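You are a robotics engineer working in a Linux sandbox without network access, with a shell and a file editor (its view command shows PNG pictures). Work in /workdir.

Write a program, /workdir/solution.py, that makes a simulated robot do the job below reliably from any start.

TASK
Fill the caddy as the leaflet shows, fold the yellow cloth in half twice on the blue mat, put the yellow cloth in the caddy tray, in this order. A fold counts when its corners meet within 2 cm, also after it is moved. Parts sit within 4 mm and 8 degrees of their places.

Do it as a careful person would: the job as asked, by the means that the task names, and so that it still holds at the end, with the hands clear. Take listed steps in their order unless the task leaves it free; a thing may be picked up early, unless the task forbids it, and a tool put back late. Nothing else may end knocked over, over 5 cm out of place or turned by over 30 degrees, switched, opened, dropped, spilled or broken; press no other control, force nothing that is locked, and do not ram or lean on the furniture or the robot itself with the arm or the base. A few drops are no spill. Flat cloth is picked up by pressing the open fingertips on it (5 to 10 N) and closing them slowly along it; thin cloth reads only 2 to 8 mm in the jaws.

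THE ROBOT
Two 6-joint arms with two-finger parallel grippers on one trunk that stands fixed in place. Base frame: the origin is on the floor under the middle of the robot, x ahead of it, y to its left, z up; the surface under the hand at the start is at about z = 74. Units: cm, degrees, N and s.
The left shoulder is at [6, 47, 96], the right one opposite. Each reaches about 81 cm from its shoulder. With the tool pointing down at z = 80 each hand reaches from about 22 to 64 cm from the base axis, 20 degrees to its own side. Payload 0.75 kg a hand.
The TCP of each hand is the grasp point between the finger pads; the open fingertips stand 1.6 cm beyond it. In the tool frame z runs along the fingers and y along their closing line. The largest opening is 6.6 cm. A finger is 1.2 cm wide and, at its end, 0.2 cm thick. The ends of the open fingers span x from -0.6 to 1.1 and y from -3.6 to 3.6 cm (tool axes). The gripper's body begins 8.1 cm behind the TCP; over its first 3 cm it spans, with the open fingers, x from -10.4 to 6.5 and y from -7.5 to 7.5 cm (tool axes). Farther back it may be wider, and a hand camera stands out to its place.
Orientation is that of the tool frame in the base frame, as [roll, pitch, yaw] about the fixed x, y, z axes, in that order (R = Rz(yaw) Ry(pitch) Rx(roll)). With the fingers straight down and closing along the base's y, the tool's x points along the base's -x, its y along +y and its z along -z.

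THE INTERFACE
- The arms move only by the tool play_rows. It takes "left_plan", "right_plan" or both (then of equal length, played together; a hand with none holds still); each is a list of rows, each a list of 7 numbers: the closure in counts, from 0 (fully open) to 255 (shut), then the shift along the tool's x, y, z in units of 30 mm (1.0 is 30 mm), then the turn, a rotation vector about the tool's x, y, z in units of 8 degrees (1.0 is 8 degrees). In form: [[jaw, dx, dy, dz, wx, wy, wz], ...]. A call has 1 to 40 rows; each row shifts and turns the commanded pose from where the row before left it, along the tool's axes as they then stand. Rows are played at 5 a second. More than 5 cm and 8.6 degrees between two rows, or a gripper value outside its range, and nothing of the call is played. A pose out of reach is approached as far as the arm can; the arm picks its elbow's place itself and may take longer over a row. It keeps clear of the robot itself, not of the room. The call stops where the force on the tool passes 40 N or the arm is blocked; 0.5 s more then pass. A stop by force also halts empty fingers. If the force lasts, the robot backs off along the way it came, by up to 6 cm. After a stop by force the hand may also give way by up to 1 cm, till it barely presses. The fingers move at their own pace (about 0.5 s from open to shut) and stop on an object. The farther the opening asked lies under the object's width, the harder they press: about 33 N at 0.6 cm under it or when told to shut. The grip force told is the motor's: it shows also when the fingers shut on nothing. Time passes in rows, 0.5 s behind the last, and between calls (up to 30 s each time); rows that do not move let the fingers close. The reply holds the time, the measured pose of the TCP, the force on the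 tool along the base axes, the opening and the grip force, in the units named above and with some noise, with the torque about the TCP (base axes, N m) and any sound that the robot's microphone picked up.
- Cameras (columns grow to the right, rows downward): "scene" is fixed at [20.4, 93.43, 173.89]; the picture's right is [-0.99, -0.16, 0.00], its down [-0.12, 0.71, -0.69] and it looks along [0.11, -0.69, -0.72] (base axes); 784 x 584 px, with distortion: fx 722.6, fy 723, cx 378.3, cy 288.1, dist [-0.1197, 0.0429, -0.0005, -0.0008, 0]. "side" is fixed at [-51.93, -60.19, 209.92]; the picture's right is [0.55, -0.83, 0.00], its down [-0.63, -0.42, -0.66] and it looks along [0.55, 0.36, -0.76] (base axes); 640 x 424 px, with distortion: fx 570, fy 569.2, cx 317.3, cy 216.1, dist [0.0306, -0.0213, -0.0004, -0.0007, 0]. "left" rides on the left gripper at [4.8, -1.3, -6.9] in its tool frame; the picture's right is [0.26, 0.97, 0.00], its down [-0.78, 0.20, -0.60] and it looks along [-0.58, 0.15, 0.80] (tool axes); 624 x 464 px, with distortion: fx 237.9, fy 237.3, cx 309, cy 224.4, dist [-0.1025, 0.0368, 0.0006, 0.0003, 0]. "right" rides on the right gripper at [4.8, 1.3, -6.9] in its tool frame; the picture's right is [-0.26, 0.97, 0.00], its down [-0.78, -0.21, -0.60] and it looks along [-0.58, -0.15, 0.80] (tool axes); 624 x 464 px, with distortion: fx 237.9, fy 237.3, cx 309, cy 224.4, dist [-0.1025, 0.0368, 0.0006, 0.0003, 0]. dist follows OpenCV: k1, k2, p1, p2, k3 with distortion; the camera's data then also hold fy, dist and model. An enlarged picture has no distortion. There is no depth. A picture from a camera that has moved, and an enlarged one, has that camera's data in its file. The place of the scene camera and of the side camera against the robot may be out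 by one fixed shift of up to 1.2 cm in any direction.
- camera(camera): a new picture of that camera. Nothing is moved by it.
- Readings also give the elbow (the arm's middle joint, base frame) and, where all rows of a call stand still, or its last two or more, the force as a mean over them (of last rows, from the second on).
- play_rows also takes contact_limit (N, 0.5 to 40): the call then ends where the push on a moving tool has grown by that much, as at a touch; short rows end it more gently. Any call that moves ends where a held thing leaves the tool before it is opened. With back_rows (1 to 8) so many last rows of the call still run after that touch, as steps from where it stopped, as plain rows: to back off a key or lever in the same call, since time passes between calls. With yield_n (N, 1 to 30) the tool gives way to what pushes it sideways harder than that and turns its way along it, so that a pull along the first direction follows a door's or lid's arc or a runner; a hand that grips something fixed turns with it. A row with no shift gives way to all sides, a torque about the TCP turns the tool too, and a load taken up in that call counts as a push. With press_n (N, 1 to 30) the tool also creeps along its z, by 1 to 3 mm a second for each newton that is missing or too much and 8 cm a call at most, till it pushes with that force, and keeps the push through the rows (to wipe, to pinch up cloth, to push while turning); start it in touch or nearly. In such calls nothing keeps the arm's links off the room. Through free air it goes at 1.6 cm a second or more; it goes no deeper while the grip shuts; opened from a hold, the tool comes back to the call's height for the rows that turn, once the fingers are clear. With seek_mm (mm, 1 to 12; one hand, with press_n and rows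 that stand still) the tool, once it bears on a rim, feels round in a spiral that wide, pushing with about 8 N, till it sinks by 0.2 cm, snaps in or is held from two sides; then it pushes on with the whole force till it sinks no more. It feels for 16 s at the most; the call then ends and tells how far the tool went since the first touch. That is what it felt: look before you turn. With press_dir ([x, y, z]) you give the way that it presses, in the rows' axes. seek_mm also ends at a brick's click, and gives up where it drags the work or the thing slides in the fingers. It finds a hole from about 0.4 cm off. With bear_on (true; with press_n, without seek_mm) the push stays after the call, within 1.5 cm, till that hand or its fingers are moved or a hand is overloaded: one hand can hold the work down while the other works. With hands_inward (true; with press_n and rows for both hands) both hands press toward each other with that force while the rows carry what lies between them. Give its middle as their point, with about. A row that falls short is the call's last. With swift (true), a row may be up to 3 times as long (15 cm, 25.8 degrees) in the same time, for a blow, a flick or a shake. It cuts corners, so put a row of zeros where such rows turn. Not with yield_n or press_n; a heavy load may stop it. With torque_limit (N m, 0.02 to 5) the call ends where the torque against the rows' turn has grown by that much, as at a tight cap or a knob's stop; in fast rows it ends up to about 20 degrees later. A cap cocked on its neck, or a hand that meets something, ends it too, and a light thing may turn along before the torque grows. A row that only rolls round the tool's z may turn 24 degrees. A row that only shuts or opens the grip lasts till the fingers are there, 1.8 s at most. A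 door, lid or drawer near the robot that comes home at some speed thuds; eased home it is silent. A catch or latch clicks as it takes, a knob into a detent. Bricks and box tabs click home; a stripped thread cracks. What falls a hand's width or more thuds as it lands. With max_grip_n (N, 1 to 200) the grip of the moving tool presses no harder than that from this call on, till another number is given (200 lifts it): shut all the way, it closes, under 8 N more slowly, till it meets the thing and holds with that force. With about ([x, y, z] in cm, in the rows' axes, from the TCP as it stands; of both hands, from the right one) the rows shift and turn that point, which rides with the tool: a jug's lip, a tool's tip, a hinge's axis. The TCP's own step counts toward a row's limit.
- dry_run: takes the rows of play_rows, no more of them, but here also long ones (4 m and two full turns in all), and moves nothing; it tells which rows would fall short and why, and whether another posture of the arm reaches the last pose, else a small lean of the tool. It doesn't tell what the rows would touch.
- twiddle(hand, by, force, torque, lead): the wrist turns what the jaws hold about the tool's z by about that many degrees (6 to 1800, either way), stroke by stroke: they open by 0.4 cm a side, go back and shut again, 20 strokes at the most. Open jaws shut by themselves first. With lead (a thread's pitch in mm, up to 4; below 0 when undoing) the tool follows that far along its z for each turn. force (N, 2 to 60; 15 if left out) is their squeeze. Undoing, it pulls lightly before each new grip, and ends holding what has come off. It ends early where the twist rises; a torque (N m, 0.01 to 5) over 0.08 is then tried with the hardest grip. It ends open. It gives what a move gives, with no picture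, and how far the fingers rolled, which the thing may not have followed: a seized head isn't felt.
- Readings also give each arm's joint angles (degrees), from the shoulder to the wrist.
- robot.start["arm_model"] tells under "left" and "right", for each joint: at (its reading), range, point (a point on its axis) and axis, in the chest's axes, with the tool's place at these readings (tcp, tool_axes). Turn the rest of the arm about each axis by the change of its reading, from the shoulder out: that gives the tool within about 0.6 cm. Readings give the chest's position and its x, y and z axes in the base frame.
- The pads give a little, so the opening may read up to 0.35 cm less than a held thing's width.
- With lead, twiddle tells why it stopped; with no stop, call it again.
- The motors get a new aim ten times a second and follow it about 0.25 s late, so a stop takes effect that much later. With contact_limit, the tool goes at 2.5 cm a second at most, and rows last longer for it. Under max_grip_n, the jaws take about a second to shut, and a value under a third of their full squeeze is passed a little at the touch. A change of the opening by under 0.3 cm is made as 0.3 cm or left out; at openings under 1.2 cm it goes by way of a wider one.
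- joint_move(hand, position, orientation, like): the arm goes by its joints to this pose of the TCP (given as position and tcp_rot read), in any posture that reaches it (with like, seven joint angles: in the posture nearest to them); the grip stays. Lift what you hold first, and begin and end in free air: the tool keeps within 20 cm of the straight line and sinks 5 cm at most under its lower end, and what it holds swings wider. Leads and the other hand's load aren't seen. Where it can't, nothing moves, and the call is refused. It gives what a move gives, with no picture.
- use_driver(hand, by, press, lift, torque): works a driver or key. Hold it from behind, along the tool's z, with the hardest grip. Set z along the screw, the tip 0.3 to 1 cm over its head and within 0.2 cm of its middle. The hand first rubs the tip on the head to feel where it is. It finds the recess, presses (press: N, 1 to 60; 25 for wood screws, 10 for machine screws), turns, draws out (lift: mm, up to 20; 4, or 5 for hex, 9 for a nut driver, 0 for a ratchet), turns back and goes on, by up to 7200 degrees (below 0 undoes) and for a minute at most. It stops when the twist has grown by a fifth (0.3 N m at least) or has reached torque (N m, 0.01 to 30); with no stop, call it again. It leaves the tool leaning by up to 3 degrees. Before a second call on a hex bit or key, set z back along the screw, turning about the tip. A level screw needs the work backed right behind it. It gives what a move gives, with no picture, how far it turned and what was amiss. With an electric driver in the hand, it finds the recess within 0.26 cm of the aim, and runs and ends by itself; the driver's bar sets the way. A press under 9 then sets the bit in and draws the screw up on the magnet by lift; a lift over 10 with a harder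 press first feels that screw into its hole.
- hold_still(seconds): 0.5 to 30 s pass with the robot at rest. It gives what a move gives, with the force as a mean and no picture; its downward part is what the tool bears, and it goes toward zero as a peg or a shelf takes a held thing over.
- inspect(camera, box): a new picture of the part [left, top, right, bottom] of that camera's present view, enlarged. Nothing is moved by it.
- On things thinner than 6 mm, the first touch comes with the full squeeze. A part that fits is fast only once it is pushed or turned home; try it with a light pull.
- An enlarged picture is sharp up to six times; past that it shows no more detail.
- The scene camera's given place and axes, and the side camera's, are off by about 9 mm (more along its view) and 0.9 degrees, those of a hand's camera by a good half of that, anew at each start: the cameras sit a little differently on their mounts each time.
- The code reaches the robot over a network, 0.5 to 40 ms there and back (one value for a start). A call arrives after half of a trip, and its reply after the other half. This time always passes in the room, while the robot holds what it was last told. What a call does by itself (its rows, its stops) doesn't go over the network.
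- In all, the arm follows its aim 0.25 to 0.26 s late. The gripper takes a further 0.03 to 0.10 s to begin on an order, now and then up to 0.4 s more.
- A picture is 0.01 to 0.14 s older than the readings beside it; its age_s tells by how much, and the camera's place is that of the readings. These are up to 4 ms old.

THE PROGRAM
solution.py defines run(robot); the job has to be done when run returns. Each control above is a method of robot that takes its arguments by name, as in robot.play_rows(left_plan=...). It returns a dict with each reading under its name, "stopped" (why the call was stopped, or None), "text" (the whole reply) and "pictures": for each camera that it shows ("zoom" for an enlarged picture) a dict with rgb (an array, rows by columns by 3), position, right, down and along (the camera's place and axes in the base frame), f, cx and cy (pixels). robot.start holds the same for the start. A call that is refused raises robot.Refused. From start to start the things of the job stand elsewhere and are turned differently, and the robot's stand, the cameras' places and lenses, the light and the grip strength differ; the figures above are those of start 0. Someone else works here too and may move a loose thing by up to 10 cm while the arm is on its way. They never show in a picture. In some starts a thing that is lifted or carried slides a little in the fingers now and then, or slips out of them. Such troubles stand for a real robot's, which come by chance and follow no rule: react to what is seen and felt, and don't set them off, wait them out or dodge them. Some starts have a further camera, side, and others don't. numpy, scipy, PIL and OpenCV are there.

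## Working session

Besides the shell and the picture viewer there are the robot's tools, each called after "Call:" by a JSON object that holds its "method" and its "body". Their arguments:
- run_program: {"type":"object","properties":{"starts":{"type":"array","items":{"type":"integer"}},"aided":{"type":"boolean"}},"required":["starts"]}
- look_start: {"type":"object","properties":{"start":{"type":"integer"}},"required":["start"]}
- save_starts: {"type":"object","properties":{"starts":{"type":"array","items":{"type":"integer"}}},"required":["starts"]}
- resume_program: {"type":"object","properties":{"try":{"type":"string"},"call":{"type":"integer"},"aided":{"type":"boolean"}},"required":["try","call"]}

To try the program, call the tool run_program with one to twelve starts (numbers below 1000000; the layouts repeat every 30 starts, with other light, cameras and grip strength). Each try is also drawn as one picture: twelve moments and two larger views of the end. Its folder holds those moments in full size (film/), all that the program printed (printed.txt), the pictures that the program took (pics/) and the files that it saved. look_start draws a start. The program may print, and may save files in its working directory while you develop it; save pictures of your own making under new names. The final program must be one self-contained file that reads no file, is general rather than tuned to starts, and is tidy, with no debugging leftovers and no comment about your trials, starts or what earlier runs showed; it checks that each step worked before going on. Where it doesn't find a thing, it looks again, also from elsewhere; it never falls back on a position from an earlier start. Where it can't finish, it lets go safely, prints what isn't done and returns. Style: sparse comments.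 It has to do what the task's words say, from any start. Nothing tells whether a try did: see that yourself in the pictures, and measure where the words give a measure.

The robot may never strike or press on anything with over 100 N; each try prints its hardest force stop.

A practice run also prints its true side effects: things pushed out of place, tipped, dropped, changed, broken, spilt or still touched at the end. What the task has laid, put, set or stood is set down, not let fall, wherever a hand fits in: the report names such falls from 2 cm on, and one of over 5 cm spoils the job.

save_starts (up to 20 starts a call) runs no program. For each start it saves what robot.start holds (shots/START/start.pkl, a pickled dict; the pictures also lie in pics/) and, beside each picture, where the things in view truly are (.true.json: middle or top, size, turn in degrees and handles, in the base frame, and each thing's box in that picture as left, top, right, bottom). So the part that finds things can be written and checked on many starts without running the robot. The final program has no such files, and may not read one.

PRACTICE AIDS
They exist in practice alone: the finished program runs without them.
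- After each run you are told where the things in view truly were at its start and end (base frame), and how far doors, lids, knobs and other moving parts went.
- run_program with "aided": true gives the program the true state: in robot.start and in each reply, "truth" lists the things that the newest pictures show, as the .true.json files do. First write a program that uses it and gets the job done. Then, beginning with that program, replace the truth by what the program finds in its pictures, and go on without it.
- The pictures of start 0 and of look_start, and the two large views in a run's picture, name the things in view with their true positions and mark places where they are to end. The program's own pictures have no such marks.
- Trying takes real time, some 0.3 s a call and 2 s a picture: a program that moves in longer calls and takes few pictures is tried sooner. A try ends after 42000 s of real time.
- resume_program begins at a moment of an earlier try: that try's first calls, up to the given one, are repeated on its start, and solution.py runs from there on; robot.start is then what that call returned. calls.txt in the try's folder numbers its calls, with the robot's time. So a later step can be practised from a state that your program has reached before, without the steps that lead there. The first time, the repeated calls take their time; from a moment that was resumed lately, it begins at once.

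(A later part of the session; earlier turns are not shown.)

```bash
cd /workdir && sed -n 268,310p src/p7_fold.py; echo -------; cat src/p6_cloth.py
```

```text
        sweep({left: [shifted(tool, z=12)]}, 4, wait=0)
        pinch({left: tool}, (2.8, 3.1, 3.4, 3.8, 4.2))
        edge = fingertips(left) - anchor
        sweep({left: [dangling(left, anchor + rot(at_height(-angle * self.across, 0)) @ edge, tool[5])
                      for angle in (30, 60, 90)]})
        mark('paged', left)  # dev

    def spread(self, hang):
        """Hang the cloth from both hands and draw it away over the mat, so that its free corners lie near."""
        span = min(norm(fingertips(self.left) - fingertips(self.right)) - 1, CLOTH - 5.5)
        sweep({arm: [dangling(arm, at_height(fingertips(arm), 91), arm.pose[5])] for arm in (self.left, self.right)},
              4, wait=0)
        self.carry(span - 1, (8, hang + 5))
        self.straighten(span, hang - 7)
        self.carry(span, (-4, hang + 5))
        mark('hung')  # dev
        self.carry(span, (-3, hang + 2), (4, hang - 2), (12, hang - 9), (hang - 5, 7), (hang, 2))
        release(self.left, self.right, way=3 * self.ahead)

    def turn_over(self, outline):
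        """Pinch up the near edge and spread the cloth anew. What was tucked under then lies on top."""
        spots = {}
        for arm, corner, tip in zip((self.right, self.left), outline.corners[[0, 3]], outline.tips[[0, 3]]):
            corner = tip + min(norm(corner - tip), 1.5) * unit(corner - tip)
            spots[arm] = placed(np.r_[corner, outline.yaw], [P['hem'], -P['side'] * arm.side])
        tools = self.pinch_pair({arm: (spot, [outline.yaw - 90 * arm.side]) for arm, spot in spots.items()})
        self.approach(tools)
        pinch(tools, (P['open'], 5))
        self.spread(CLOTH - P['hem'] - 1.8)

    def smooth(self, corner, tip, diagonal):
        """One fingertip holds the cloth while the other strokes it out, from its tip to the corner's place."""
        way, options = unit(unit(corner - tip) + diagonal), []
        spot = corner - max(2.2 * norm(corner - tip) + 1.4, P['iron']) * way
        for arm in (self.left, self.right):
            with suppress(Trouble):
                cost, tool = self.pinches(arm, spot + 3.3 * way, bearing(way) + np.array([90, -90]))[0]
                options.append((cost + 3 * (arm is self.right), arm, tool))
        if options:
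            _, arm, tool = min(options, key=first)
            side = np.sign(pose_frame(tool)[:2, 1] @ way)
            way = side * unit(pose_frame(tool)[:2, 1])
            tools = {arm: shifted(tool, -2.6 * way)}
-------


# ---------------------------------------------------------------- seeing and holding cloth

CLOTH = 29.5
CREASE = CLOTH / 2
CORNERS = CLOTH * np.array([(0, 0), (1, 0), (1, 1), (0, 1)])
TIP = 1.6

Corner = namedtuple("Corner", "point inward blunt")
# Its corners go round from the near right by the far right; tips are the rim's nearest points to them.
Outline = namedtuple("Outline", "corners tips sides yaw")


class Patch:
    """The cloth as it lies on the table, seen from above."""

    CELL = 0.15

    def __init__(self, views, near, level=MAT_TOP + 0.3, grounds=("blue", "wood")):
        spots = grid(near, 45, self.CELL)
        yellow, ground = np.zeros((2,) + spots.shape[:2], bool)
        for view in views:
            pixels = view.project(at_height(spots, level))
            yellow |= sample(view.mask("yellow"), pixels) > 0.5
            ground |= sample(sum(map(view.mask, grounds)) > 0, pixels) > 0.5
        ground = cv2.morphologyEx(np.uint8(ground), cv2.MORPH_OPEN, disc(2)) > 0
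        mask = ndimage.binary_fill_holes(largest(cv2.morphologyEx(np.uint8(yellow & ~ground), cv2.MORPH_CLOSE, disc(2))))
        self.points, self.area = spots[mask], mask.sum() * self.CELL ** 2
        if self.area < 15:
            raise Trouble("the cloth is not in view")
        columns, rows = cv2.findContours(np.uint8(mask), cv2.RETR_EXTERNAL, cv2.CHAIN_APPROX_NONE)[0][0][:, 0].T
        self.middle, self.rim = self.points.mean(0), spots[rows, columns]
        self.bare = cv2.dilate(np.uint8(ground), disc(5))[rows, columns] > 0
        self.tree = KDTree(self.points)

    def inward(self, point, radius=4):
        return unit(self.points[self.tree.query_ball_point(point, radius)].mean(0) - point)

    def corner(self, way, near=None, span=np.inf):
        """Where the rim's sides meet. Blunt tells how unlike a square corner it is: 1 is 12 degrees or 0.6 cm amiss."""
        point = self.farthest(way, near, span)
        rim = np.roll(self.rim, -norm(self.rim - point).argmin(), 0) - point
        sides = [side[np.abs(np.maximum.accumulate(norm(side)) - 3.7) < 2] for side in (rim, rim[::-1])]
        if min(map(len, sides)) < 5:
            return Corner(point, -unit(way), np.inf)
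        ways = np.array([unit((norm(side) - norm(side).mean()) @ side) for side in sides])
        normals = left_of(ways)
        vertex = np.linalg.lstsq(normals, [side.mean(0) @ n for side, n in zip(sides, normals)], rcond=None)[0]
        blunt = max(abs(np.degrees(np.arcsin(ways[0] @ ways[1]))) / 12, (norm(rim - vertex).min() - 0.2) / 0.6)
        if blunt > 1.5:
            return Corner(point, self.inward(point), blunt)
        return Corner(point + vertex, unit(ways.sum(0)), blunt)

    def farthest(self, way, near=None, span=np.inf):
        rim = self.rim if near is None else self.rim[self.bare & (norm(self.rim - near) < span)]
        if not len(rim):
            raise Trouble("the cloth's corner is not where it was")
        return rim[rim @ unit(way) > (rim @ unit(way)).max() - 0.1].mean(0)

    def outline(self, yaw):
        """The four straight sides that fit the rim."""
        yaw += wrap(cv2.minAreaRect(np.float32(self.rim))[2] - yaw, 90)
        ends, lines = [self.farthest(heading(yaw + turn)) for turn in (-135, -45, 45, 135, -135)], []
        for start, end in zip(ends, ends[1:]):
            along, aside = local(np.r_[(start + end) / 2, bearing(end - start)], self.rim).T
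            side = self.rim[(np.abs(along) < 0.4 * norm(end - start)) & (aside < 4)]
            line = cv2.fitLine(np.float32([start, *side, end]), cv2.DIST_HUBER, 0.3, 0.01, 0.01)[:, 0]
            lines.append(np.cross([*line[2:], 1], [*line[:2], 0]) * np.sign(line[:2] @ (end - start)))
        corners = np.cross(np.roll(lines, 1, 0), lines)
        corners = corners[:, :2] / np.maximum(corners[:, 2:], 0.01)
        return Outline(corners, self.nearest(corners), norm(np.roll(corners, -1, 0) - corners), yaw)

    def square(self, outline):
        """The place of the near right corner if the cloth lay open, with its near edge where it is."""
        def misfit(place):
            x, y = local(place, self.rim[::2]).T
            off = np.max([-x, x - CLOTH, -y, y - CLOTH], 0)
            return np.maximum(off, 3 * off)

        right, left = outline.corners[[0, 3]]
        yaw = bearing(left - right) - 90
        starts = [np.r_[corner, yaw] for corner in (right, left - CLOTH * unit(left - right))]
        places = [robust_fit(misfit, start, start, (2, 2, 5), 0.2)[0] for start in starts]
        return min(places, key=lambda place: np.minimum(np.abs(misfit(place)), 1).sum())

    def nearest(self, points):
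        return self.rim[KDTree(self.rim).query(points)[1]]


def largest(mask):
    labels, _ = ndimage.label(mask)
    return labels == 1 + np.bincount(labels.ravel(), minlength=2)[1:].argmax()


def lowest_corner(views, grip):
    """A point a little above the lowest one of the cloth that hangs from the grip."""
    heights = np.arange(max(grip[2] - 1.45 * CLOTH, RIM + 2), grip[2] - 0.3 * CLOTH, 0.3)
    spots = np.array([at_height(grid(grip, 13, 0.3), z) for z in heights])
    votes, fingers = np.zeros(spots.shape[:3]), np.all([view.mask("dark") for view in views], 0)
    for view in views:
        near = cv2.dilate(cv2.erode(np.uint8(view.mask("yellow")), disc(1)), disc(16))
        yellow = cv2.dilate(cv2.erode(near & view.mask("straw"), disc(1)), disc(3))
        votes += sample(np.maximum(yellow, 0.6 * fingers), view.project(spots))
    hull = spots[largest(votes > 2.5)]
    if len(hull) < 300:
        raise Trouble("the hanging cloth's lowest corner was not seen")
    tip = np.median(hull[hull[:, 2] < hull[0, 2] + 0.1], 0)
    return tip + 2.0 * unit(hull[norm(hull - tip) < 3.5].mean(0) - tip)


def fingertips(arm):
    return (arm.tool @ [0, 0, TIP, 1])[:3]


def check_hold(*arms):
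    for arm in arms:
        if not 0.035 < arm.gap < 1.5:
            raise Trouble(f"the {arm.name} hand does not hold the cloth")


def hand_cloud(arm, tool):
    matrix, wrist = pose_frame(tool), backed(tool, arm.HAND)[:3]
    way = at_height(-arm.outward(wrist), 0.5)
    forearm = wrist + block((0, 12), (-3, 3), (-3, 3)) @ [way, at_height(left_of(way), 0), (0, 0, 1)]
    return np.concatenate([hand_points(arm.OPEN) @ matrix[:3, :3].T + matrix[:3, 3], forearm])


def dangling(arm, point, spin, lean=(0, 0)):
    """The pose with the fingertips at this point in the air, leaning farther out only where it must."""
    out = arm.outward(point)
    most = min(48 + 3 * (point[2] - TABLE), 90) - lean @ out
    for short in range(30):
        for tilt in sorted(np.arange(-40, max(most, 1), 3), key=abs):
            tool = backed(pose(point[:2] - short * out, point[2], spin, lean + tilt * out), TIP)
            if arm.stretch(tool) < 60 and arm.reaches(tool, 57.5 + norm(tool[3:5]) / 18):
                return tool
    raise Trouble(f"the {arm.name} hand cannot hold the cloth there")


def reachable(arm, tool):
    return dangling(arm, backed(tool, -TIP)[:3], tool[5], tool[3:5])


def tilted(point, spin, tilt):
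    """The pose with both fingertips at this point."""
    return backed(pose(point, point[2], spin, tilt * heading(spin)), TIP)


def rolled(point, yaw, tilt):
    """The pose with the fingertips on the point and the wrist tilted back."""
    return backed(frame_pose(frame(point, rot([0, 0, yaw]) @ rot([0, -tilt, 0]) @ np.diag([-1, 1, -1]))), TIP)


def level(point, way, back=0):
    """The pose with level fingers that point this way, at the point or so far short of it."""
    return backed(pose(point, point[2], way, 90 * heading(way)), back)


def flat_hold(point, way, pitch, splay, opening=0, camera=-1):
    """A hand's pose on the end of a strip that runs this way, with that end turned up by the pitch.

    The lower fingertip is at the point. The camera is on the hand's right (-1) or left (1).
    """
    dive = np.interp(pitch, (25, 90, 180), (P['dive'], 0, -P['rear']))
    axes = rot([0, 0, way]) @ rot([0, pitch, 0]) @ rot([0, 0, splay]) @ rot([0, dive, 0])
    middle = point + opening / 2 * axes[:, 2] * np.sign(axes[2, 2])
    return backed(frame_pose(frame(middle, axes[:, [1, 2, 0]] * [camera, camera, 1])), TIP)


def sweep(stops, step=3.0, wait=1):
    """Move one or both hands through their stops, keeping time with each other."""
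    legs = {arm: arm.route(poses) for arm, poses in stops.items()}
    counts = row_count(np.diff(list(legs.values()), axis=1), step).max(0)
    paths = {arm: sum(map(arm.leg, poses, poses[1:], counts), []) for arm, poses in legs.items()}
    holders = [arm for arm in paths if arm.opening == 0 and arm.gap > 0.08]
    for _ in range(4):
        stopped = follow(paths, wait=wait)
        if not stopped and all(norm(arm.pose[:3] - path[-1][:3]) < 5 for arm, path in paths.items()):
            return
        check_hold(*holders)
        if "left the tool" not in (stopped or ""):
            mark('short', None, why=stopped, off=[arm.pose - path[-1] for arm, path in paths.items()])  # dev
            break
        done = sum(norm(np.array(path)[:, :3] - arm.pose[:3]) for arm, path in paths.items()).argmin()
        paths = {arm: path[done:] for arm, path in paths.items()}
    raise Trouble("a move was stopped")


def press(plans, force):
    """Play rows with the fingertips of one or both hands pressed down."""
    down = unit(-sum(arm.tool[2, :3] for arm in plans)).tolist()
    reply = next(iter(plans)).robot.play_rows(
        **{f"{arm.name}_plan": rows for arm, rows in plans.items()}, press_n=force, press_dir=down)
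    for arm in plans:
        arm.note(reply)
    if reply["stopped"] and "left the tool" not in reply["stopped"]:
        raise Trouble("a hand was stopped on the cloth")


def stroke(arm, way, opening, count):
    """Rows that take the hand this way along the table while its jaws go to the opening."""
    step, rows = np.r_[at_height(way, 0) @ arm.tool[:3, :3] / 3 / count, 0, 0, 0], []
    for arm.opening in np.linspace(arm.opening, opening, count + 1)[1:]:
        rows.append(arm.row(step))
    return rows + [arm.row()]


def gliding(arm, way, turn):
    """Rows that take the fingertips this way along the table while they turn."""
    tips = fingertips(arm)
    frames = [frame(tips + share * at_height(way, 0), rot([0, 0, share * turn])) @ frame(-tips, np.eye(3)) @ arm.tool
              for share in np.linspace(0, 1, int(max(norm(way), abs(turn) / 4)) + 3)]
    return [*map(arm.row, steps_between(np.array(frames))), arm.row()]


def rocking(arm, angle):
    return [arm.row((0, 0, 0, angle / 8, 0, 0)), arm.row()]


def slope(arm):
    """By how many degrees the fingertips are out of level."""
    return np.degrees(-arm.tool[2, 1] / arm.tool[2, 2])


def touch(tools, opening, force):
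    for arm in tools:
        arm.opening = opening
    sweep({arm: [shifted(tool, z=1.5)] for arm, tool in tools.items()})
    for arm, tool in tools.items():
        arm.settle(shifted(tool, z=0.6), 0.2, 3, height=0.4)
    press({arm: [arm.row()] * 5 for arm in tools}, force)


def pinch(tools, openings, force=8):
    """Pinch up cloth, from ever wider openings until it holds. A narrow one takes only the top layer."""
    for opening in openings:
        touch(tools, opening, force)
        mark('pressed', next(iter(tools)), aim=np.array([backed(t, -TIP)[:2] for t in tools.values()]))  # dev
        press({arm: rocking(arm, slope(arm)) + stroke(arm, (0, 0), 0, 6) for arm in tools}, force)
        follow({arm: [shifted(arm.pose, z=z) for z in (0, 0.7, 1.4, 2.2)] for arm in tools}, wait=1)
        mark('pinched', next(iter(tools)), opening=opening, gap=[10 * arm.gap for arm in tools])  # dev
        if all(arm.gap > 0.11 for arm in tools):
            return
    for arm in tools:
        arm.jaws(opening)
    raise Trouble("a hand does not get hold of the cloth")


def clamp(arm):
    """Bring the upper finger down on the lower one."""
    step, rows = (0, -np.sign(arm.tool[2, 1]) * arm.opening / 48, 0, 0, 0, 0), []
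    for arm.opening in np.linspace(arm.opening, 0, 9)[1:]:
        rows.append(arm.row(step))
    arm.play(rows + [arm.row()] * 2)
    if arm.gap > 1:
        arm.opening = arm.gap
        arm.jaws(0, rows=6)


def unclamp(*arms):
    """Draw the lower fingers out from under the cloth."""
    for arm in arms:
        arm.opening = 1.5
    sweep({arm: [shifted(arm.pose, -back * unit(arm.pose[3:5]), z) for back, z in ((0, 0.5), (0, 0.5), (2.5, 1.2), (2.5, 9))]
           for arm in arms}, 1.5)


def release(*arms, way=(0, 0)):
    for arm in arms:
        arm.opening = 2.5
    sweep({arm: [arm.pose] * 2 for arm in arms})
    follow({arm: [reachable(arm, shifted(arm.pose, np.multiply(way, min(z / 4, 1)), z)) for z in (2, 4, 7, 11)]
            for arm in arms})
```

```bash
cd /workdir && cat src/p1_core.py
```

```text
"""Fill the caddy, fold the yellow cloth twice on the mat and lay it in the caddy's tray.

Lengths are in cm and angles in degrees. A tool pose is [x, y, z, lean_x, lean_y, spin]:
the fingers point down, are spun about the vertical and then lean toward (lean_x, lean_y).
"""
from collections import namedtuple
from contextlib import suppress
from itertools import product

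import cv2
import numpy as np
from scipy import ndimage
from scipy.spatial import KDTree
from scipy.spatial.transform import Rotation

TABLE = 74.0
MAT_TOP = TABLE + 0.15
MAT_SIZE = np.array([40.0, 37.0])
MAT_COLOUR = np.float32([74, 104, 135])
CADDY_SIZE = np.array([24.0, 26.8])
WALL_TOP = TABLE + 2.2
RIM = TABLE + 3.0
FLOOR = TABLE + 0.4
TRAY_SIZE = np.array([23.0, 19.8])
WELL_ROW, TRAY_ROW = 10.4, -3.0
STAND_FRONT, STAND_TOP = 17.5, 83.0

# In the leaflet's order. Each is a round body with a cap; well is its place along the caddy's row.
Item = namedtuple("Item", "name colour label width shoulder cap cap_width height well")
ITEMS = (
    Item("air duster", "red", "red", 4.4, 9.6, "red", 1.4, 11.8, -8.6),
    Item("putty pot", "green", "green", 3.8, 5.6, "green", 3.8, 5.6, -3.2),
    Item("screen spray", "teal", "teal", 3.2, 7.8, "white", 1.7, 10.6, 1.6),
    Item("swab tube", "white", "dark", 2.7, 8.1, "white", 2.7, 8.1, 5.9),
    Item("keyboard brush", "orange", "orange", 2.2, 5.4, "dark", 1.8, 7.7, 9.7),
)


class Trouble(Exception):
    """A step did not work."""


# ---------------------------------------------------------------- geometry

def first(pair):
    return pair[0]


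def norm(v):
    return np.linalg.norm(v, axis=-1)


def unit(v):
    return np.asarray(v) / np.maximum(norm(v), 1e-9)[..., None]


def heading(angle):
    return np.stack([np.cos(np.radians(angle)), np.sin(np.radians(angle))], -1)


def bearing(v):
    return np.degrees(np.arctan2(v[..., 1], v[..., 0]))


def left_of(v):
    return np.stack([-v[..., 1], v[..., 0]], -1)


def wrap(angle, period=360):
    return (angle + period / 2) % period - period / 2


def at_height(xy, z):
    xy = np.asarray(xy, float)[..., :2]
    return np.concatenate([xy, np.broadcast_to(np.asarray(z)[..., None], xy[..., :1].shape)], -1)


def placed(place, points):
    """Points of a thing that stands at place = [x, y, yaw], in the base frame."""
    points = np.array(points, float)
    ex = heading(place[2])
    points[..., :2] = place[:2] + points[..., :1] * ex + points[..., 1:2] * left_of(ex)
    return points


def rot(vector):
    return Rotation.from_rotvec(np.radians(vector)).as_matrix()


def frame(position, axes):
    out = np.zeros(np.shape(axes)[:-2] + (4, 4))
    out[..., :3, :3], out[..., :3, 3], out[..., 3, 3] = axes, position, 1
    return out


def pose(xy, z, spin, lean=(0, 0)):
    return np.array([xy[0], xy[1], z, lean[0], lean[1], spin], float)


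def shifted(tool, xy=(0, 0), z=0):
    return tool + [xy[0], xy[1], z, 0, 0, 0]


def raised(tool, z):
    return shifted(tool, z=max(z - tool[2], 0))


def pose_frame(tool):
    return frame(tool[:3], rot([tool[4], -tool[3], 0]) @ rot([0, 0, tool[5]]) @ np.diag([-1, 1, -1]))


def frame_pose(matrix):
    along = matrix[:3, 2]
    lean = unit(along[:2]) * np.degrees(np.arctan2(norm(along[:2]), -along[2]))
    spin = bearing(-rot([-lean[1], lean[0], 0]) @ matrix[:3, 0])
    return np.r_[matrix[:3, 3], lean, spin]


def robust_fit(misfit, start, mean, spread, noise, rounds=6):
    """Gauss-Newton with a Gaussian prior and Cauchy weights. Gives the fit and its covariance."""
    x = np.array(start, float)
    prior = 1 / np.asarray(spread, float) ** 2
    for _ in range(rounds):
        r = misfit(x)
        slope = np.stack([(misfit(x + 1e-3 * e) - r) / 1e-3 for e in np.eye(len(x))], 1)
        step = np.zeros(len(x))
        for _ in range(4):
            left = r + slope @ step
            scale = 2 * max(noise, np.median(np.abs(left)))
            weight = 1 / (1 + (left / scale) ** 2) / noise ** 2
            normal = slope.T @ (weight[:, None] * slope) + np.diag(prior)
            step = -np.linalg.solve(normal, slope.T @ (weight * r) + prior * (x - mean))
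        x += step
        if np.abs(slope @ step).max() < 0.1 * noise:
            break
    return x, np.linalg.inv(normal)


# ---------------------------------------------------------------- arms

class Arm:
    """One arm. Its poses are true ones: the readings corrected by the fitted errors."""

    UPPER, CRANK, FORE, HAND = 30.585, 11.227, 30.0, 19.98
    OPEN = 6.6
    FRICTION = np.array([0.15, 1.0, 0.4, 0.2, 0.25, 0.15])
    LIMITS = np.array([[-172, -100, 4, -172, -102, -172], [172, 69.8, 175, 172, 124, 172]])
    # joint zeros, shift and tilt of the base, shift and turn of the camera
    ERROR_SPREAD = np.array([1, 1, 1, 3, 3, 3, .5, .5, .15, .3, .3, .6, .6, .6, .4, .4, .4])

    def __init__(self, robot, name):
        self.robot, self.name = robot, name
        self.side = 1 if name == "left" else -1
        self.shoulder = np.array([6.0, 47.0 * self.side, 96.0])
        self.error = np.zeros(len(self.ERROR_SPREAD))
        self.balance = np.ones(3, np.float32)
        self.lead = np.zeros(6)
        self.note(robot.start)
        self.opening = self.OPEN if self.grip < 5 else 0.0

    def note(self, reply):
        def read(key):
            return np.array(reply[f"{self.name}_{key}"], float)
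        self.joints = np.delete(read("joint angles"), 2)
        self.joints[[0, 3, 5]] *= -self.side
        self.reading = frame(read("position"),
                             Rotation.from_euler("xyz", read("tcp_rot"), degrees=True).as_matrix())
        self.gap, self.grip, self.force = read("finger_gap"), read("grasp_force"), read("force")

    def chain(self, joints):
        waist, upper, elbow, twist, pitch, roll = np.moveaxis(np.radians(joints), -1, 0)
        bent, fore = upper + np.radians(self.CRANK), upper + elbow
        out = self.UPPER * np.sin(bent) + self.FORE * np.sin(fore)
        up = self.UPPER * np.cos(bent) + self.FORE * np.cos(fore)
        axes = (Rotation.from_euler("ZY", np.stack([waist, fore], -1))
                * Rotation.from_euler("ZYZ", np.stack([twist, pitch, roll], -1))).as_matrix()
        wrist = self.shoulder + np.stack([out * np.cos(waist), out * np.sin(waist), up], -1)
        return frame(wrist + self.HAND * axes[..., 2], axes)

    def base(self, error):
        tilt = rot([error[9], error[10], 0])
        return frame(self.shoulder + error[6:9] - tilt @ self.shoulder, tilt)

    def corrected(self, joints, reading, error):
        return (self.base(error) @ self.chain(joints + error[:6])
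                @ np.linalg.inv(self.chain(joints)) @ reading)

    def camera(self, joints, reading, error):
        return self.corrected(joints, reading, error) @ frame(error[11:14], rot(error[14:]))

    @property
    def tool(self):
        return self.corrected(self.joints, self.reading, self.error)

    @property
    def pose(self):
        return self.unwound(frame_pose(self.tool))

    def outward(self, point):
        return unit(np.asarray(point)[..., :2] - self.shoulder[:2])

    def unwound(self, tool):
        ahead = bearing(self.outward(tool))
        return np.r_[tool[:5], ahead + wrap(tool[5] - ahead)]

    def route(self, stops):
        """The present pose and the stops, with each wide spin going the way round that the wrist allows."""
        poses = np.array([self.pose, *map(self.unwound, stops)])
        poses[:, 5] = np.unwrap(poses[:, 5], discont=320, period=360)
        return poses

    def stretch(self, tool):
        """How far the wrist is from the shoulder in this pose."""
        target = np.linalg.inv(self.base(self.error)) @ pose_frame(tool)
        return norm(target[:3, 3] - self.HAND * target[:3, 2] - self.shoulder)

    def joints_for(self, tool):
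        target = np.linalg.inv(self.base(self.error)) @ pose_frame(tool)
        wrist = target[:3, 3] - self.HAND * target[:3, 2] - self.shoulder
        a, b, c = self.UPPER, self.FORE, min(norm(wrist), self.UPPER + self.FORE - 0.02)
        waist = bearing(wrist)
        upper = np.degrees(np.arctan2(norm(wrist[:2]), wrist[2])
                           - np.arccos((a * a + c * c - b * b) / (2 * a * c))) - self.CRANK
        elbow = np.degrees(np.arccos((c * c - a * a - b * b) / (2 * a * b))) + self.CRANK
        hand = rot([0, -upper - elbow, 0]) @ rot([0, 0, -waist]) @ target[:3, :3]
        twist = bearing(hand[:, 2])
        hand = rot([0, 0, -twist]) @ hand
        pitch, roll = np.degrees(np.arctan2([hand[0, 2], hand[1, 0]], [hand[2, 2], hand[1, 1]]))
        return np.array([waist, upper, elbow, twist, pitch, roll]) - self.error[:6]

    def reaches(self, tool, stretch=59.0):
        joints = self.joints_for(tool)
        return (22 < self.stretch(tool) < stretch and joints[1] < 68.5 and 12 < joints[4] < 120
                and abs(joints[3]) < 140 and abs(joints[5]) < 165)

    def turning(self, start, end, count):
        """Poses on which each joint turns evenly, so that the wrist never passes through straight."""
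        joints = np.linspace(self.joints_for(start), self.joints_for(end), count + 1)[1:] + self.error[:6]
        return [raised(frame_pose(matrix), min(start[2], end[2])) for matrix in self.base(self.error) @ self.chain(joints)]

    def leg(self, start, end, count):
        line = list(np.linspace(start, end, count + 1)[1:])
        return line if min(self.joints_for(tool)[4] for tool in line) > 10 else self.turning(start, end, count)

    def aims(self, path):
        """Joint aims for a path, each running ahead by what the joint's friction holds back."""
        joints = np.unwrap([self.joints_for(tool) for tool in [self.pose, *path]], period=360, axis=0)
        aims = [joints[0] + self.lead]
        for before, after in zip(joints, joints[1:]):
            self.lead = np.clip(self.lead + 3 * (after - before), -self.FRICTION, self.FRICTION)
            aims.append(after + self.lead)
        return np.clip(aims, *self.LIMITS)

    def row(self, step=(0, 0, 0, 0, 0, 0)):
        return [float(np.clip(255 * (1 - self.opening / self.OPEN), 0, 255)), *map(float, step)]

    def play(self, rows, **options):
        reply = self.robot.play_rows(**{f"{self.name}_plan": rows}, **options)
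        self.note(reply)
        return reply

    def move(self, *stops, step=4.0, **options):
        poses, path = self.route(stops), []
        for start, end in zip(poses, poses[1:]):
            path += self.leg(start, end, row_count(end - start, step))
        return follow({self: path}, **options)

    def swing(self, tool, wait=1):
        count = int(np.abs(self.joints_for(tool) - self.joints_for(self.pose)).max() / 8) + 1
        return follow({self: self.turning(self.pose, tool, count)}, wait=wait)

    def untangle(self):
        """Go back to the first posture if the wrist has flipped over."""
        if self.joints[4] < 0 or abs(self.joints[3]) > 150:
            self.play([self.row([*self.tool[2, :3], 0, 0, 0])] * 4)
            home = [list(self.robot.start[f"{self.name}_{key}"]) for key in ("position", "tcp_rot", "joint angles")]
            self.note(self.robot.joint_move(hand=self.name, position=home[0], orientation=home[1], like=home[2]))

    def settle(self, tool, within=0.12, tries=8, point=(0, 0, 0), height=None):
        """Correct until the given point of the tool is where this pose would have it."""
        for _ in range(tries):
            off = ((self.tool - pose_frame(tool)) @ [*point, 1])[:3]
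            if norm(off[:2]) < within and abs(off[2]) < (height or 2 * within):
                return True
            self.move(tool, wait=1)
        return False

    def press(self, rows, force, **options):
        down = [float(part) for part in -self.tool[2, :3]]
        return self.play(rows, press_n=force, press_dir=down, **options)

    def jaws(self, opening, rows=1, wait=2, **options):
        plan = []
        for self.opening in np.linspace(self.opening, opening, rows + 1)[1:]:
            plan.append(self.row())
        return self.play(plan + [self.row()] * wait, **options)


def row_count(ways, step):
    return np.maximum(norm(ways[..., :3]) / step, norm(ways[..., 3:]) / 7).astype(int) + 1


def steps_between(frames):
    local = np.linalg.inv(frames[:-1]) @ frames[1:]
    turns = Rotation.from_matrix(local[:, :3, :3]).as_rotvec(degrees=True)
    return np.c_[local[:, :3, 3] / 3, turns / 8]


def follow(paths, wait=0, **options):
    """Move one or both arms along paths of equal length. Gives why it stopped, or None."""
    aims = {arm: arm.aims(path) for arm, path in paths.items()}
    steps = np.array([steps_between(arm.chain(aim)) for arm, aim in aims.items()])
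    turns = np.abs(np.diff(list(aims.values()), axis=1)).max(-1)
    parts = np.max([norm(steps[..., :3]) / 1.6, norm(steps[..., 3:]), turns / 25], (0, 1)).astype(int) + 1
    plans = {}
    for arm, aim in aims.items():
        fine = [aim[:1]] + [np.linspace(a, b, n + 1)[1:] for a, b, n in zip(aim, aim[1:], parts)]
        rows = [arm.row(step) for step in steps_between(arm.chain(np.concatenate(fine)))]
        plans[f"{arm.name}_plan"] = rows + [arm.row()] * wait
    for row in range(0, parts.sum() + wait, 40):
        reply = arm.robot.play_rows(**{k: rows[row:row + 40] for k, rows in plans.items()}, **options)
        for arm in paths:
            arm.note(reply)
        if reply["stopped"]:
            return reply["stopped"]
    return None
```

```bash
cd /workdir && for f in dev/hook.py dev/cy.py dev/y1.py dev/mk.sh dev/v.sh dev/rs.py dev/xf.py dev/ed.py dev/cc.py dev/nc.py dev/ms.py dev/tg.py dev/vw.py; do echo "### $f"; cat $f; done; ls runs 2>/dev/null | tail -15; ls
```

```text
### dev/hook.py

import pickle, time
np.set_printoptions(precision=2, suppress=True, linewidth=200)
LOG = dict(views=[], ev=[]); T0 = time.time(); TRUTH = {}; LAST = {}; NCALL = [0]; NOW = [0]
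def note_(*a):
    with open('log.txt', 'a') as f: print('[%d %.0f %.0f]' % (NCALL[0], NOW[0], time.time() - T0), *a, file=f)
def dump(): pickle.dump(LOG, open('log.pkl', 'wb'))
class Spy:
    def __init__(s, robot):
        s.r = robot; s.start = robot.start; s.Refused = robot.Refused; s.take(robot.start)
        LOG['start'] = {k: v for k, v in robot.start.items() if k != 'pictures'}
    def take(s, r):
        LAST.update({a: b for a, b in r.items() if a.startswith(('left_', 'right_'))})
        NOW[0] = r.get('time', NOW[0]) or 0
        for t in r.get('truth') or []: TRUTH[t['name']] = dict(t, at=NCALL[0])
    def __getattr__(s, k):
        def f(**kw):
            r = getattr(s.r, k)(**kw); NCALL[0] += 1; s.take(r)
            if r.get('stopped'): note_('STOP', k, r['stopped'])
            if k == 'play_rows':
                x = [l for l in r['text'].split('\n') if not l.startswith(('left_', 'right_', 'time', 'chest'))]
                if any(w in ' '.join(x) for w in ('short', 'not ', 'reach', 'limit')): note_('TEXT', ' | '.join(x)[:400])
            for name, pic in (r.get('pictures') or {}).items():
                LOG['views'].append(dict(call=NCALL[0], cam=kw.get('camera'), pic={a: b for a, b in pic.items() if a != 'rgb'},
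                    reply=dict(LAST, truth=r.get('truth'))))
            return r
        return f
def shot(robot, tag, cam='scene'):
    robot.camera(camera=cam); t = TRUTH['yellow cloth']; LOG['views'][-1]['tag'] = tag
    note_('SHOT', tag, t['at'] == NCALL[0], t['own_corners'], t['lies_open'], t['top_z'], {k: v for k, v in t.items() if k not in ('name', 'centre', 'corners', 'top_z', 'own_corners', 'lies_open', 'box', 'at')})
ROBOT = []; LOG['marks'] = []; CYCLE = [0]; P = {}
def mark(tag, arm=None, **kw):
    if arm is not None: look(arm)
    t = TRUTH.get('yellow cloth') or {}
    if arm is not None and t and t['at'] != NCALL[0] or tag in SHOTS: ROBOT[0].camera(camera='scene'); t = TRUTH.get('yellow cloth') or {}
    LOG['views'][-1]['tag'] = '%d %s' % (CYCLE[0], tag)
    LOG['marks'].append(dict(kw, tag=tag, cycle=CYCLE[0], call=NCALL[0], t=NOW[0], view=len(LOG['views']) - 1, P=dict(P), arm=arm and arm.name,
        c=np.array(t.get('own_corners', np.zeros((4, 3)))), open=t.get('lies_open'), top=t.get('top_z'), fresh=t.get('at') == NCALL[0],
        **{a.name: dict(tool=a.tool, gap=float(a.gap), force=a.force) for a in ROBOT[1:]}))
    note_('MARK', tag, *['%.2f' % a.gap for a in ROBOT[1:]], kw)
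SHOTS = set()
def where(item):
    t = TRUTH.get(item.name) or {}
    return np.r_[t.get('centre', [0, 0, 0]), t.get('tilt', 0)]
ZOOMS = []
def zoom(point, radius, cam='scene', tag=''):
    p = ROBOT[0].start['pictures'].get(cam) if 'pictures' in ROBOT[0].start else None
    p = p or LOG.setdefault('cam' + cam, None) or ROBOT[0].camera(camera=cam)['pictures'][cam]; LOG['cam' + cam] = {k: v for k, v in p.items() if k != 'rgb'}
    d = np.subtract(point, p['position']); w = d @ p['along']; u, v, r = p['cx'] + p['f'] * (d @ p['right']) / w, p['cy'] + p['f'] * (d @ p['down']) / w, p['f'] * radius / w
    im = ROBOT[0].inspect(camera=cam, box=[int(u - r), int(v - r), int(u + r), int(v + r)])['pictures']['zoom']['rgb']
    ZOOMS.append(cv2.putText(cv2.resize(np.ascontiguousarray(im[..., ::-1]), (400, 400), interpolation=cv2.INTER_AREA), tag, (4, 16), 0, .5, (255, 255, 255)))
    z = ZOOMS + [0 * ZOOMS[0]] * (-len(ZOOMS) % 3); cv2.imwrite('zooms.png', np.vstack([np.hstack(z[i:i + 3]) for i in range(0, len(z), 3)]))
    mark('zoom', None, at=tag)
### dev/cy.py
import traceback
SHOTS = {'hung', 'hung1', 'hung2', 'combed', 'fail', 'short', 'lay1'}
LIMIT = 4200
CHOICES = dict(apex=[2,5], ridge=[-135], hem=[3.1], side=[2.5], open=[4], lack=[.9], flat=[1.0], blunt=[4], square=[4], crease=[14.6], over=[2.5], edge=[0.5], grip=[2.4], dive=[40], rear=[28], short=[2.8], wide=[6], lift=[6], beak=[7.3], iron=[7.4], aside=[2.5], taut=[.6], low=[1.6])
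def cycles(F):
    rng = np.random.default_rng(); LOG['state']['bench'] = F.bench; t0 = time.time(); quick = 0
    while time.time() - t0 < LIMIT and quick < 4:
        CYCLE[0] += 1; t1 = NOW[0]
        P.update({k: v[rng.integers(len(v))] for k, v in CHOICES.items()})
        try:
            F.fold_and_store()
        except Trouble as e: mark('fail', None, why=str(e))
        except Exception: mark('fail', None, why=traceback.format_exc()[-400:])
        try:
            if any(m['tag'] == 'stored' for m in LOG['marks'][-2:]): F.take_back()
            F.put_down()
        except Exception as e: mark('fail', None, why='putdown ' + repr(e))
        for a in (F.left, F.right): a.untangle()
        quick = quick + 1 if NOW[0] - t1 < 40 else 0; dump()
def go(F, L, R): cycles(F)
### dev/y1.py
import traceback
def run(robot):
    robot = Spy(robot); L, R = Arm(robot, 'left'), Arm(robot, 'right'); ROBOT[:] = robot, L, R
    rng = np.random.default_rng(); out = []
    try:
        s = survey_table(robot, L, R); table = Table(s)
        LOG['state'] = dict(L=L.error, R=R.error, mat=s.mat, caddy=s.caddy, bal=(L.balance, R.balance))
        try: Filling(table).fill()
        except Exception as e:
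            print(traceback.format_exc()[-300:])
            for a in (L, R): a.jaws(6.6); a.move(raised(a.pose, 95))
        LOG['state']['caddy_end'] = table.caddy; note_('FILLED')
        cycles(Folding(table))
    except Exception: print(traceback.format_exc()[-600:])
    finally: dump(); print('t', NOW[0], round(time.time() - T0))
### dev/mk.sh
#!/bin/sh
# dev/mk.sh experiment.py : solution.py = sources (without the final run) + hook + experiment
cd /workdir; cat $(ls src/p*.py | grep -v p9_) dev/hook.py "$@" > solution.py; python3 -m py_compile solution.py
python3 dev/lint.py | grep undefined | grep -v "set()"
true
### dev/v.sh
#!/bin/sh
# dev/v.sh experiment.py "k=v, ..."
cd /workdir; echo "V=dict($2)" > /tmp/v.py; dev/mk.sh ${3:-dev/st55.py} dev/rs.py dev/cy.py /tmp/v.py $1
### dev/rs.py
import traceback
def setup(robot):
    robot, L, R, mat, caddy = restore(robot); ROBOT[:] = robot, L, R
    T = Table.__new__(Table); T.left, T.right, T.mat, T.caddy, T.places = L, R, mat, caddy, {}
    T.places = {i: T.well(i) for i in ITEMS}
    for a in (L, R): a.opening = 0.0 if a.gap < 1 else float(a.gap)
    return Folding(T), L, R
def run(robot):
    try: go(*setup(robot))
    except Trouble as e: print(e)
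    except Exception: print(traceback.format_exc()[-500:])
    finally: dump(); print('t', NOW[0], round(time.time() - T0))
### dev/xf.py
SHOTS |= {'strip','down','drawn','over'}
def go(F, L, R):
    P.update({k:v[0] for k,v in CHOICES.items()}); P.update(V)
    F.store(F.second_fold(F.take_end(F.overhang(CLOTH-5.9,[45,9]))))
### dev/ed.py
def ed(f,*pairs):
    f='/workdir/'+f; s=open(f).read()
    for a,b in zip(pairs[::2],pairs[1::2]):
        if isinstance(a,tuple):
            i=s.index(a[0]); j=s.index(a[1],i) if a[1] else len(s); s=s[:i]+b+s[j:]
        else:
            assert s.count(a)==1,(s.count(a),a); s=s.replace(a,b)
    open(f,'w').write(s)
### dev/cc.py
import sys
exec(open('/workdir/dev/ms.py').read().split("if __name__")[0])
def pairs(c):
    return min(([norm(c[a]-c[b]),norm(c[d]-c[e])] if (c[a,0]+c[b,0]-c[a,1]-c[b,1]>c[d,0]+c[e,0]-c[d,1]-c[e,1]) else [norm(c[d]-c[e]),norm(c[a]-c[b])] for a,b,d,e in ((0,1,2,3),(0,3,1,2))),key=max)
def spread(c): return norm(c[:,None]-c).max()
def runs(g):
    for run in sorted(sum((glob.glob('/workdir/runs/'+x+('' if '_' in x else '*')) for x in g.split(',')),[])):
        yield run.split('start')[-1],pickle.load(open(run+'/log.pkl','rb'))['marks']
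if __name__=='__main__':
  for n,ms in runs(sys.argv[1]):
    for cy in sorted({m['cycle'] for m in ms}):
        s=''
        for m in ms:
            if m['cycle']!=cy: continue
            t=m['tag']
            if t=='caught': s+='c'
            if t=='paged': s+='p'
            if t=='smoothed': s+=' %d/%.1f'%(m['area'],m['near'])
            if t in('lay1','strip'): s+=' %s(%.1f %.1f)'%(t[0].upper(),*pairs(m['c']))
            if t in('square','stored'): s+=' %s%.1f'%('Q' if t=='square' else 'T',spread(m['c']))
            if t=='fail': s+=' !'+m['why'].replace('the ','')[-34:].replace('\n',' ')
        if s: print('%s.%d'%(n,cy),s)
### dev/nc.py
import sys
exec(open('/workdir/dev/cc.py').read().split("if __name__=='__main__':\n  for n")[0])
for n,ms in runs(sys.argv[1]):
    for cy in sorted({m['cycle'] for m in ms}):
        s='';cur=[]
        for m in ms:
            if m['cycle']!=cy: continue
            if m['tag']=='seen':
                r=[]
                for k in (0,3):
                    d=norm(m['c'][:,:2]-placed(m['place'],CORNERS[k])); r.append((d.argmin(),d.min(),m['lacks'][k]))
                cur.append(r)
            if m['tag']=='smoothed':
                s+=' |'+' '.join('%d:'%cur[0][k][0]+'>'.join('%.0f'%(c[k][1]*10) for i,c in enumerate(cur) if i==0 or abs(c[k][1]-cur[i-1][k][1])>.25) for k in (0,1)); cur=[]
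            if m['tag']=='lay1': s+=' L(%.1f %.1f)'%tuple(pairs(m['c']))
        if s.count('|')>1: print('%s.%d'%(n,cy),s)
### dev/ms.py
import sys,re
exec(open('/workdir/dev/off.py').read())
np.set_printoptions(precision=1)
def tips(m,a): return (m[a]['tool']@[0,0,1.6,1])[:3]
def fmt(v): return re.sub(r'\s+',' ',str(np.round(v,1).tolist() if not isinstance(v,(str,type(None))) else v)).replace(', ',',')
STD=('tag','cycle','call','t','view','P','arm','c','open','top','fresh','left','right')
if __name__=='__main__':
  for run in sorted(glob.glob('/workdir/runs/'+sys.argv[1]+('' if '_' in sys.argv[1] else '*'))):
    for m in pickle.load(open(run+'/log.pkl','rb'))['marks']:
        if re.fullmatch(sys.argv[2].replace(',','|'),m['tag']) and (len(sys.argv)<4 or str(m['cycle']) in sys.argv[3].split(',') or '%s.%d'%(run.split('start')[-1],m['cycle']) in sys.argv[3].split(',')):
            print('%s.%d'%(run.split('start')[-1],m['cycle']),m['tag'],'v%d'%m['view'],*[k+'='+fmt(v) for k,v in m.items() if k not in STD],'c',fmt(m['c']),'L',fmt(tips(m,'left')),'R',fmt(tips(m,'right')))
### dev/tg.py
import sys
exec(open('/workdir/dev/off.py').read())
# tg.py RUNGLOB tags cols [cycles] [full]: crops round the cloth for tagged views
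import re
def crop(im,w):
    h=cv2.cvtColor(cv2.GaussianBlur(im,(0,0),1.5),cv2.COLOR_BGR2HSV)
    m=cv2.morphologyEx(cv2.inRange(h,(20,165,50),(30,255,255)),cv2.MORPH_OPEN,disc(2)); n,lab,st,_=cv2.connectedComponentsWithStats(cv2.dilate(m,disc(8)))
    x,y,bw,bh=st[1+st[1:,4].argmax(),:4] if n>1 and 'full' not in sys.argv else (0,0,im.shape[1],im.shape[0]); b=[x,y,x+bw,y+bh]; r=max(bw,bh,90)*(.5 if 'full' in sys.argv else .56); k=w/2/r
    return cv2.warpAffine(cv2.GaussianBlur(im,(0,0),max(.3,.4/k)),np.array([[k,0,w/2-k*(b[0]+b[2])/2],[0,k,w/2-k*(b[1]+b[3])/2]]),(w,w),flags=cv2.INTER_CUBIC)
cols=int(sys.argv[3]); w=min(1200//cols,400); ims=[]; tags=[]
for run in sorted(glob.glob('/workdir/runs/'+sys.argv[1]+('' if '_' in sys.argv[1] else '*'))):
    D=load(run.split('/')[-1])
    for m in D['marks']:
        if re.fullmatch(sys.argv[2].replace(',','|'),m['tag']) and (len(sys.argv)<5 or sys.argv[4] in ('all','full') or str(m['cycle']) in sys.argv[4].split(',') or '%s.%d'%(run.split('start')[-1],m['cycle']) in sys.argv[4].split(',')):
            ims.append(crop(marked(D,m["view"]),w)); tags.append('%s.%d %s'%(run.split('start')[-1],m['cycle'],m['tag']))
mont(ims[:48],'/workdir/view/a.png',cols,1,tags); print(len(ims))
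### dev/vw.py
exec(open('/workdir/dev/off.py').read())
# vw.py RUN ids cols [mask colour]: views with true cloth corners
D=load(sys.argv[1]+('' if '_' in sys.argv[1] else '*')); ids=[int(i) for i in sys.argv[2].split(',')]; cols=int(sys.argv[3]); ims=[]
for i in ids:
    im=cv2.imread(D['files'][i]); l=D['views'][i]
    if l['cam'] in D['arms']:
        v=D['view'](i)
        if len(sys.argv)>4: cv2.drawContours(im,cv2.findContours(np.uint8(v.mask(sys.argv[4])),cv2.RETR_LIST,cv2.CHAIN_APPROX_NONE)[0],-1,(255,0,255),1)
        if 'yellow cloth' in v.truth: dots(im,v.project(np.array(v.truth['yellow cloth']['own_corners'])),(0,0,255),3)
    w=1200//cols; ims.append(cv2.resize(im,(w,w*3//4),interpolation=cv2.INTER_AREA))
mont(ims,'/workdir/view/a.png',cols,1,[str(i) for i in ids])
122_start55
123_start55
124_start55
125_start72
125_start74
125_start79
125_start80
125_start81
125_start83
125_start88
125_start89
125_start91
125_start94
125_start96
125_start98
__pycache__
dev
pics
runs
shots
solution.py
src
start0
view
```

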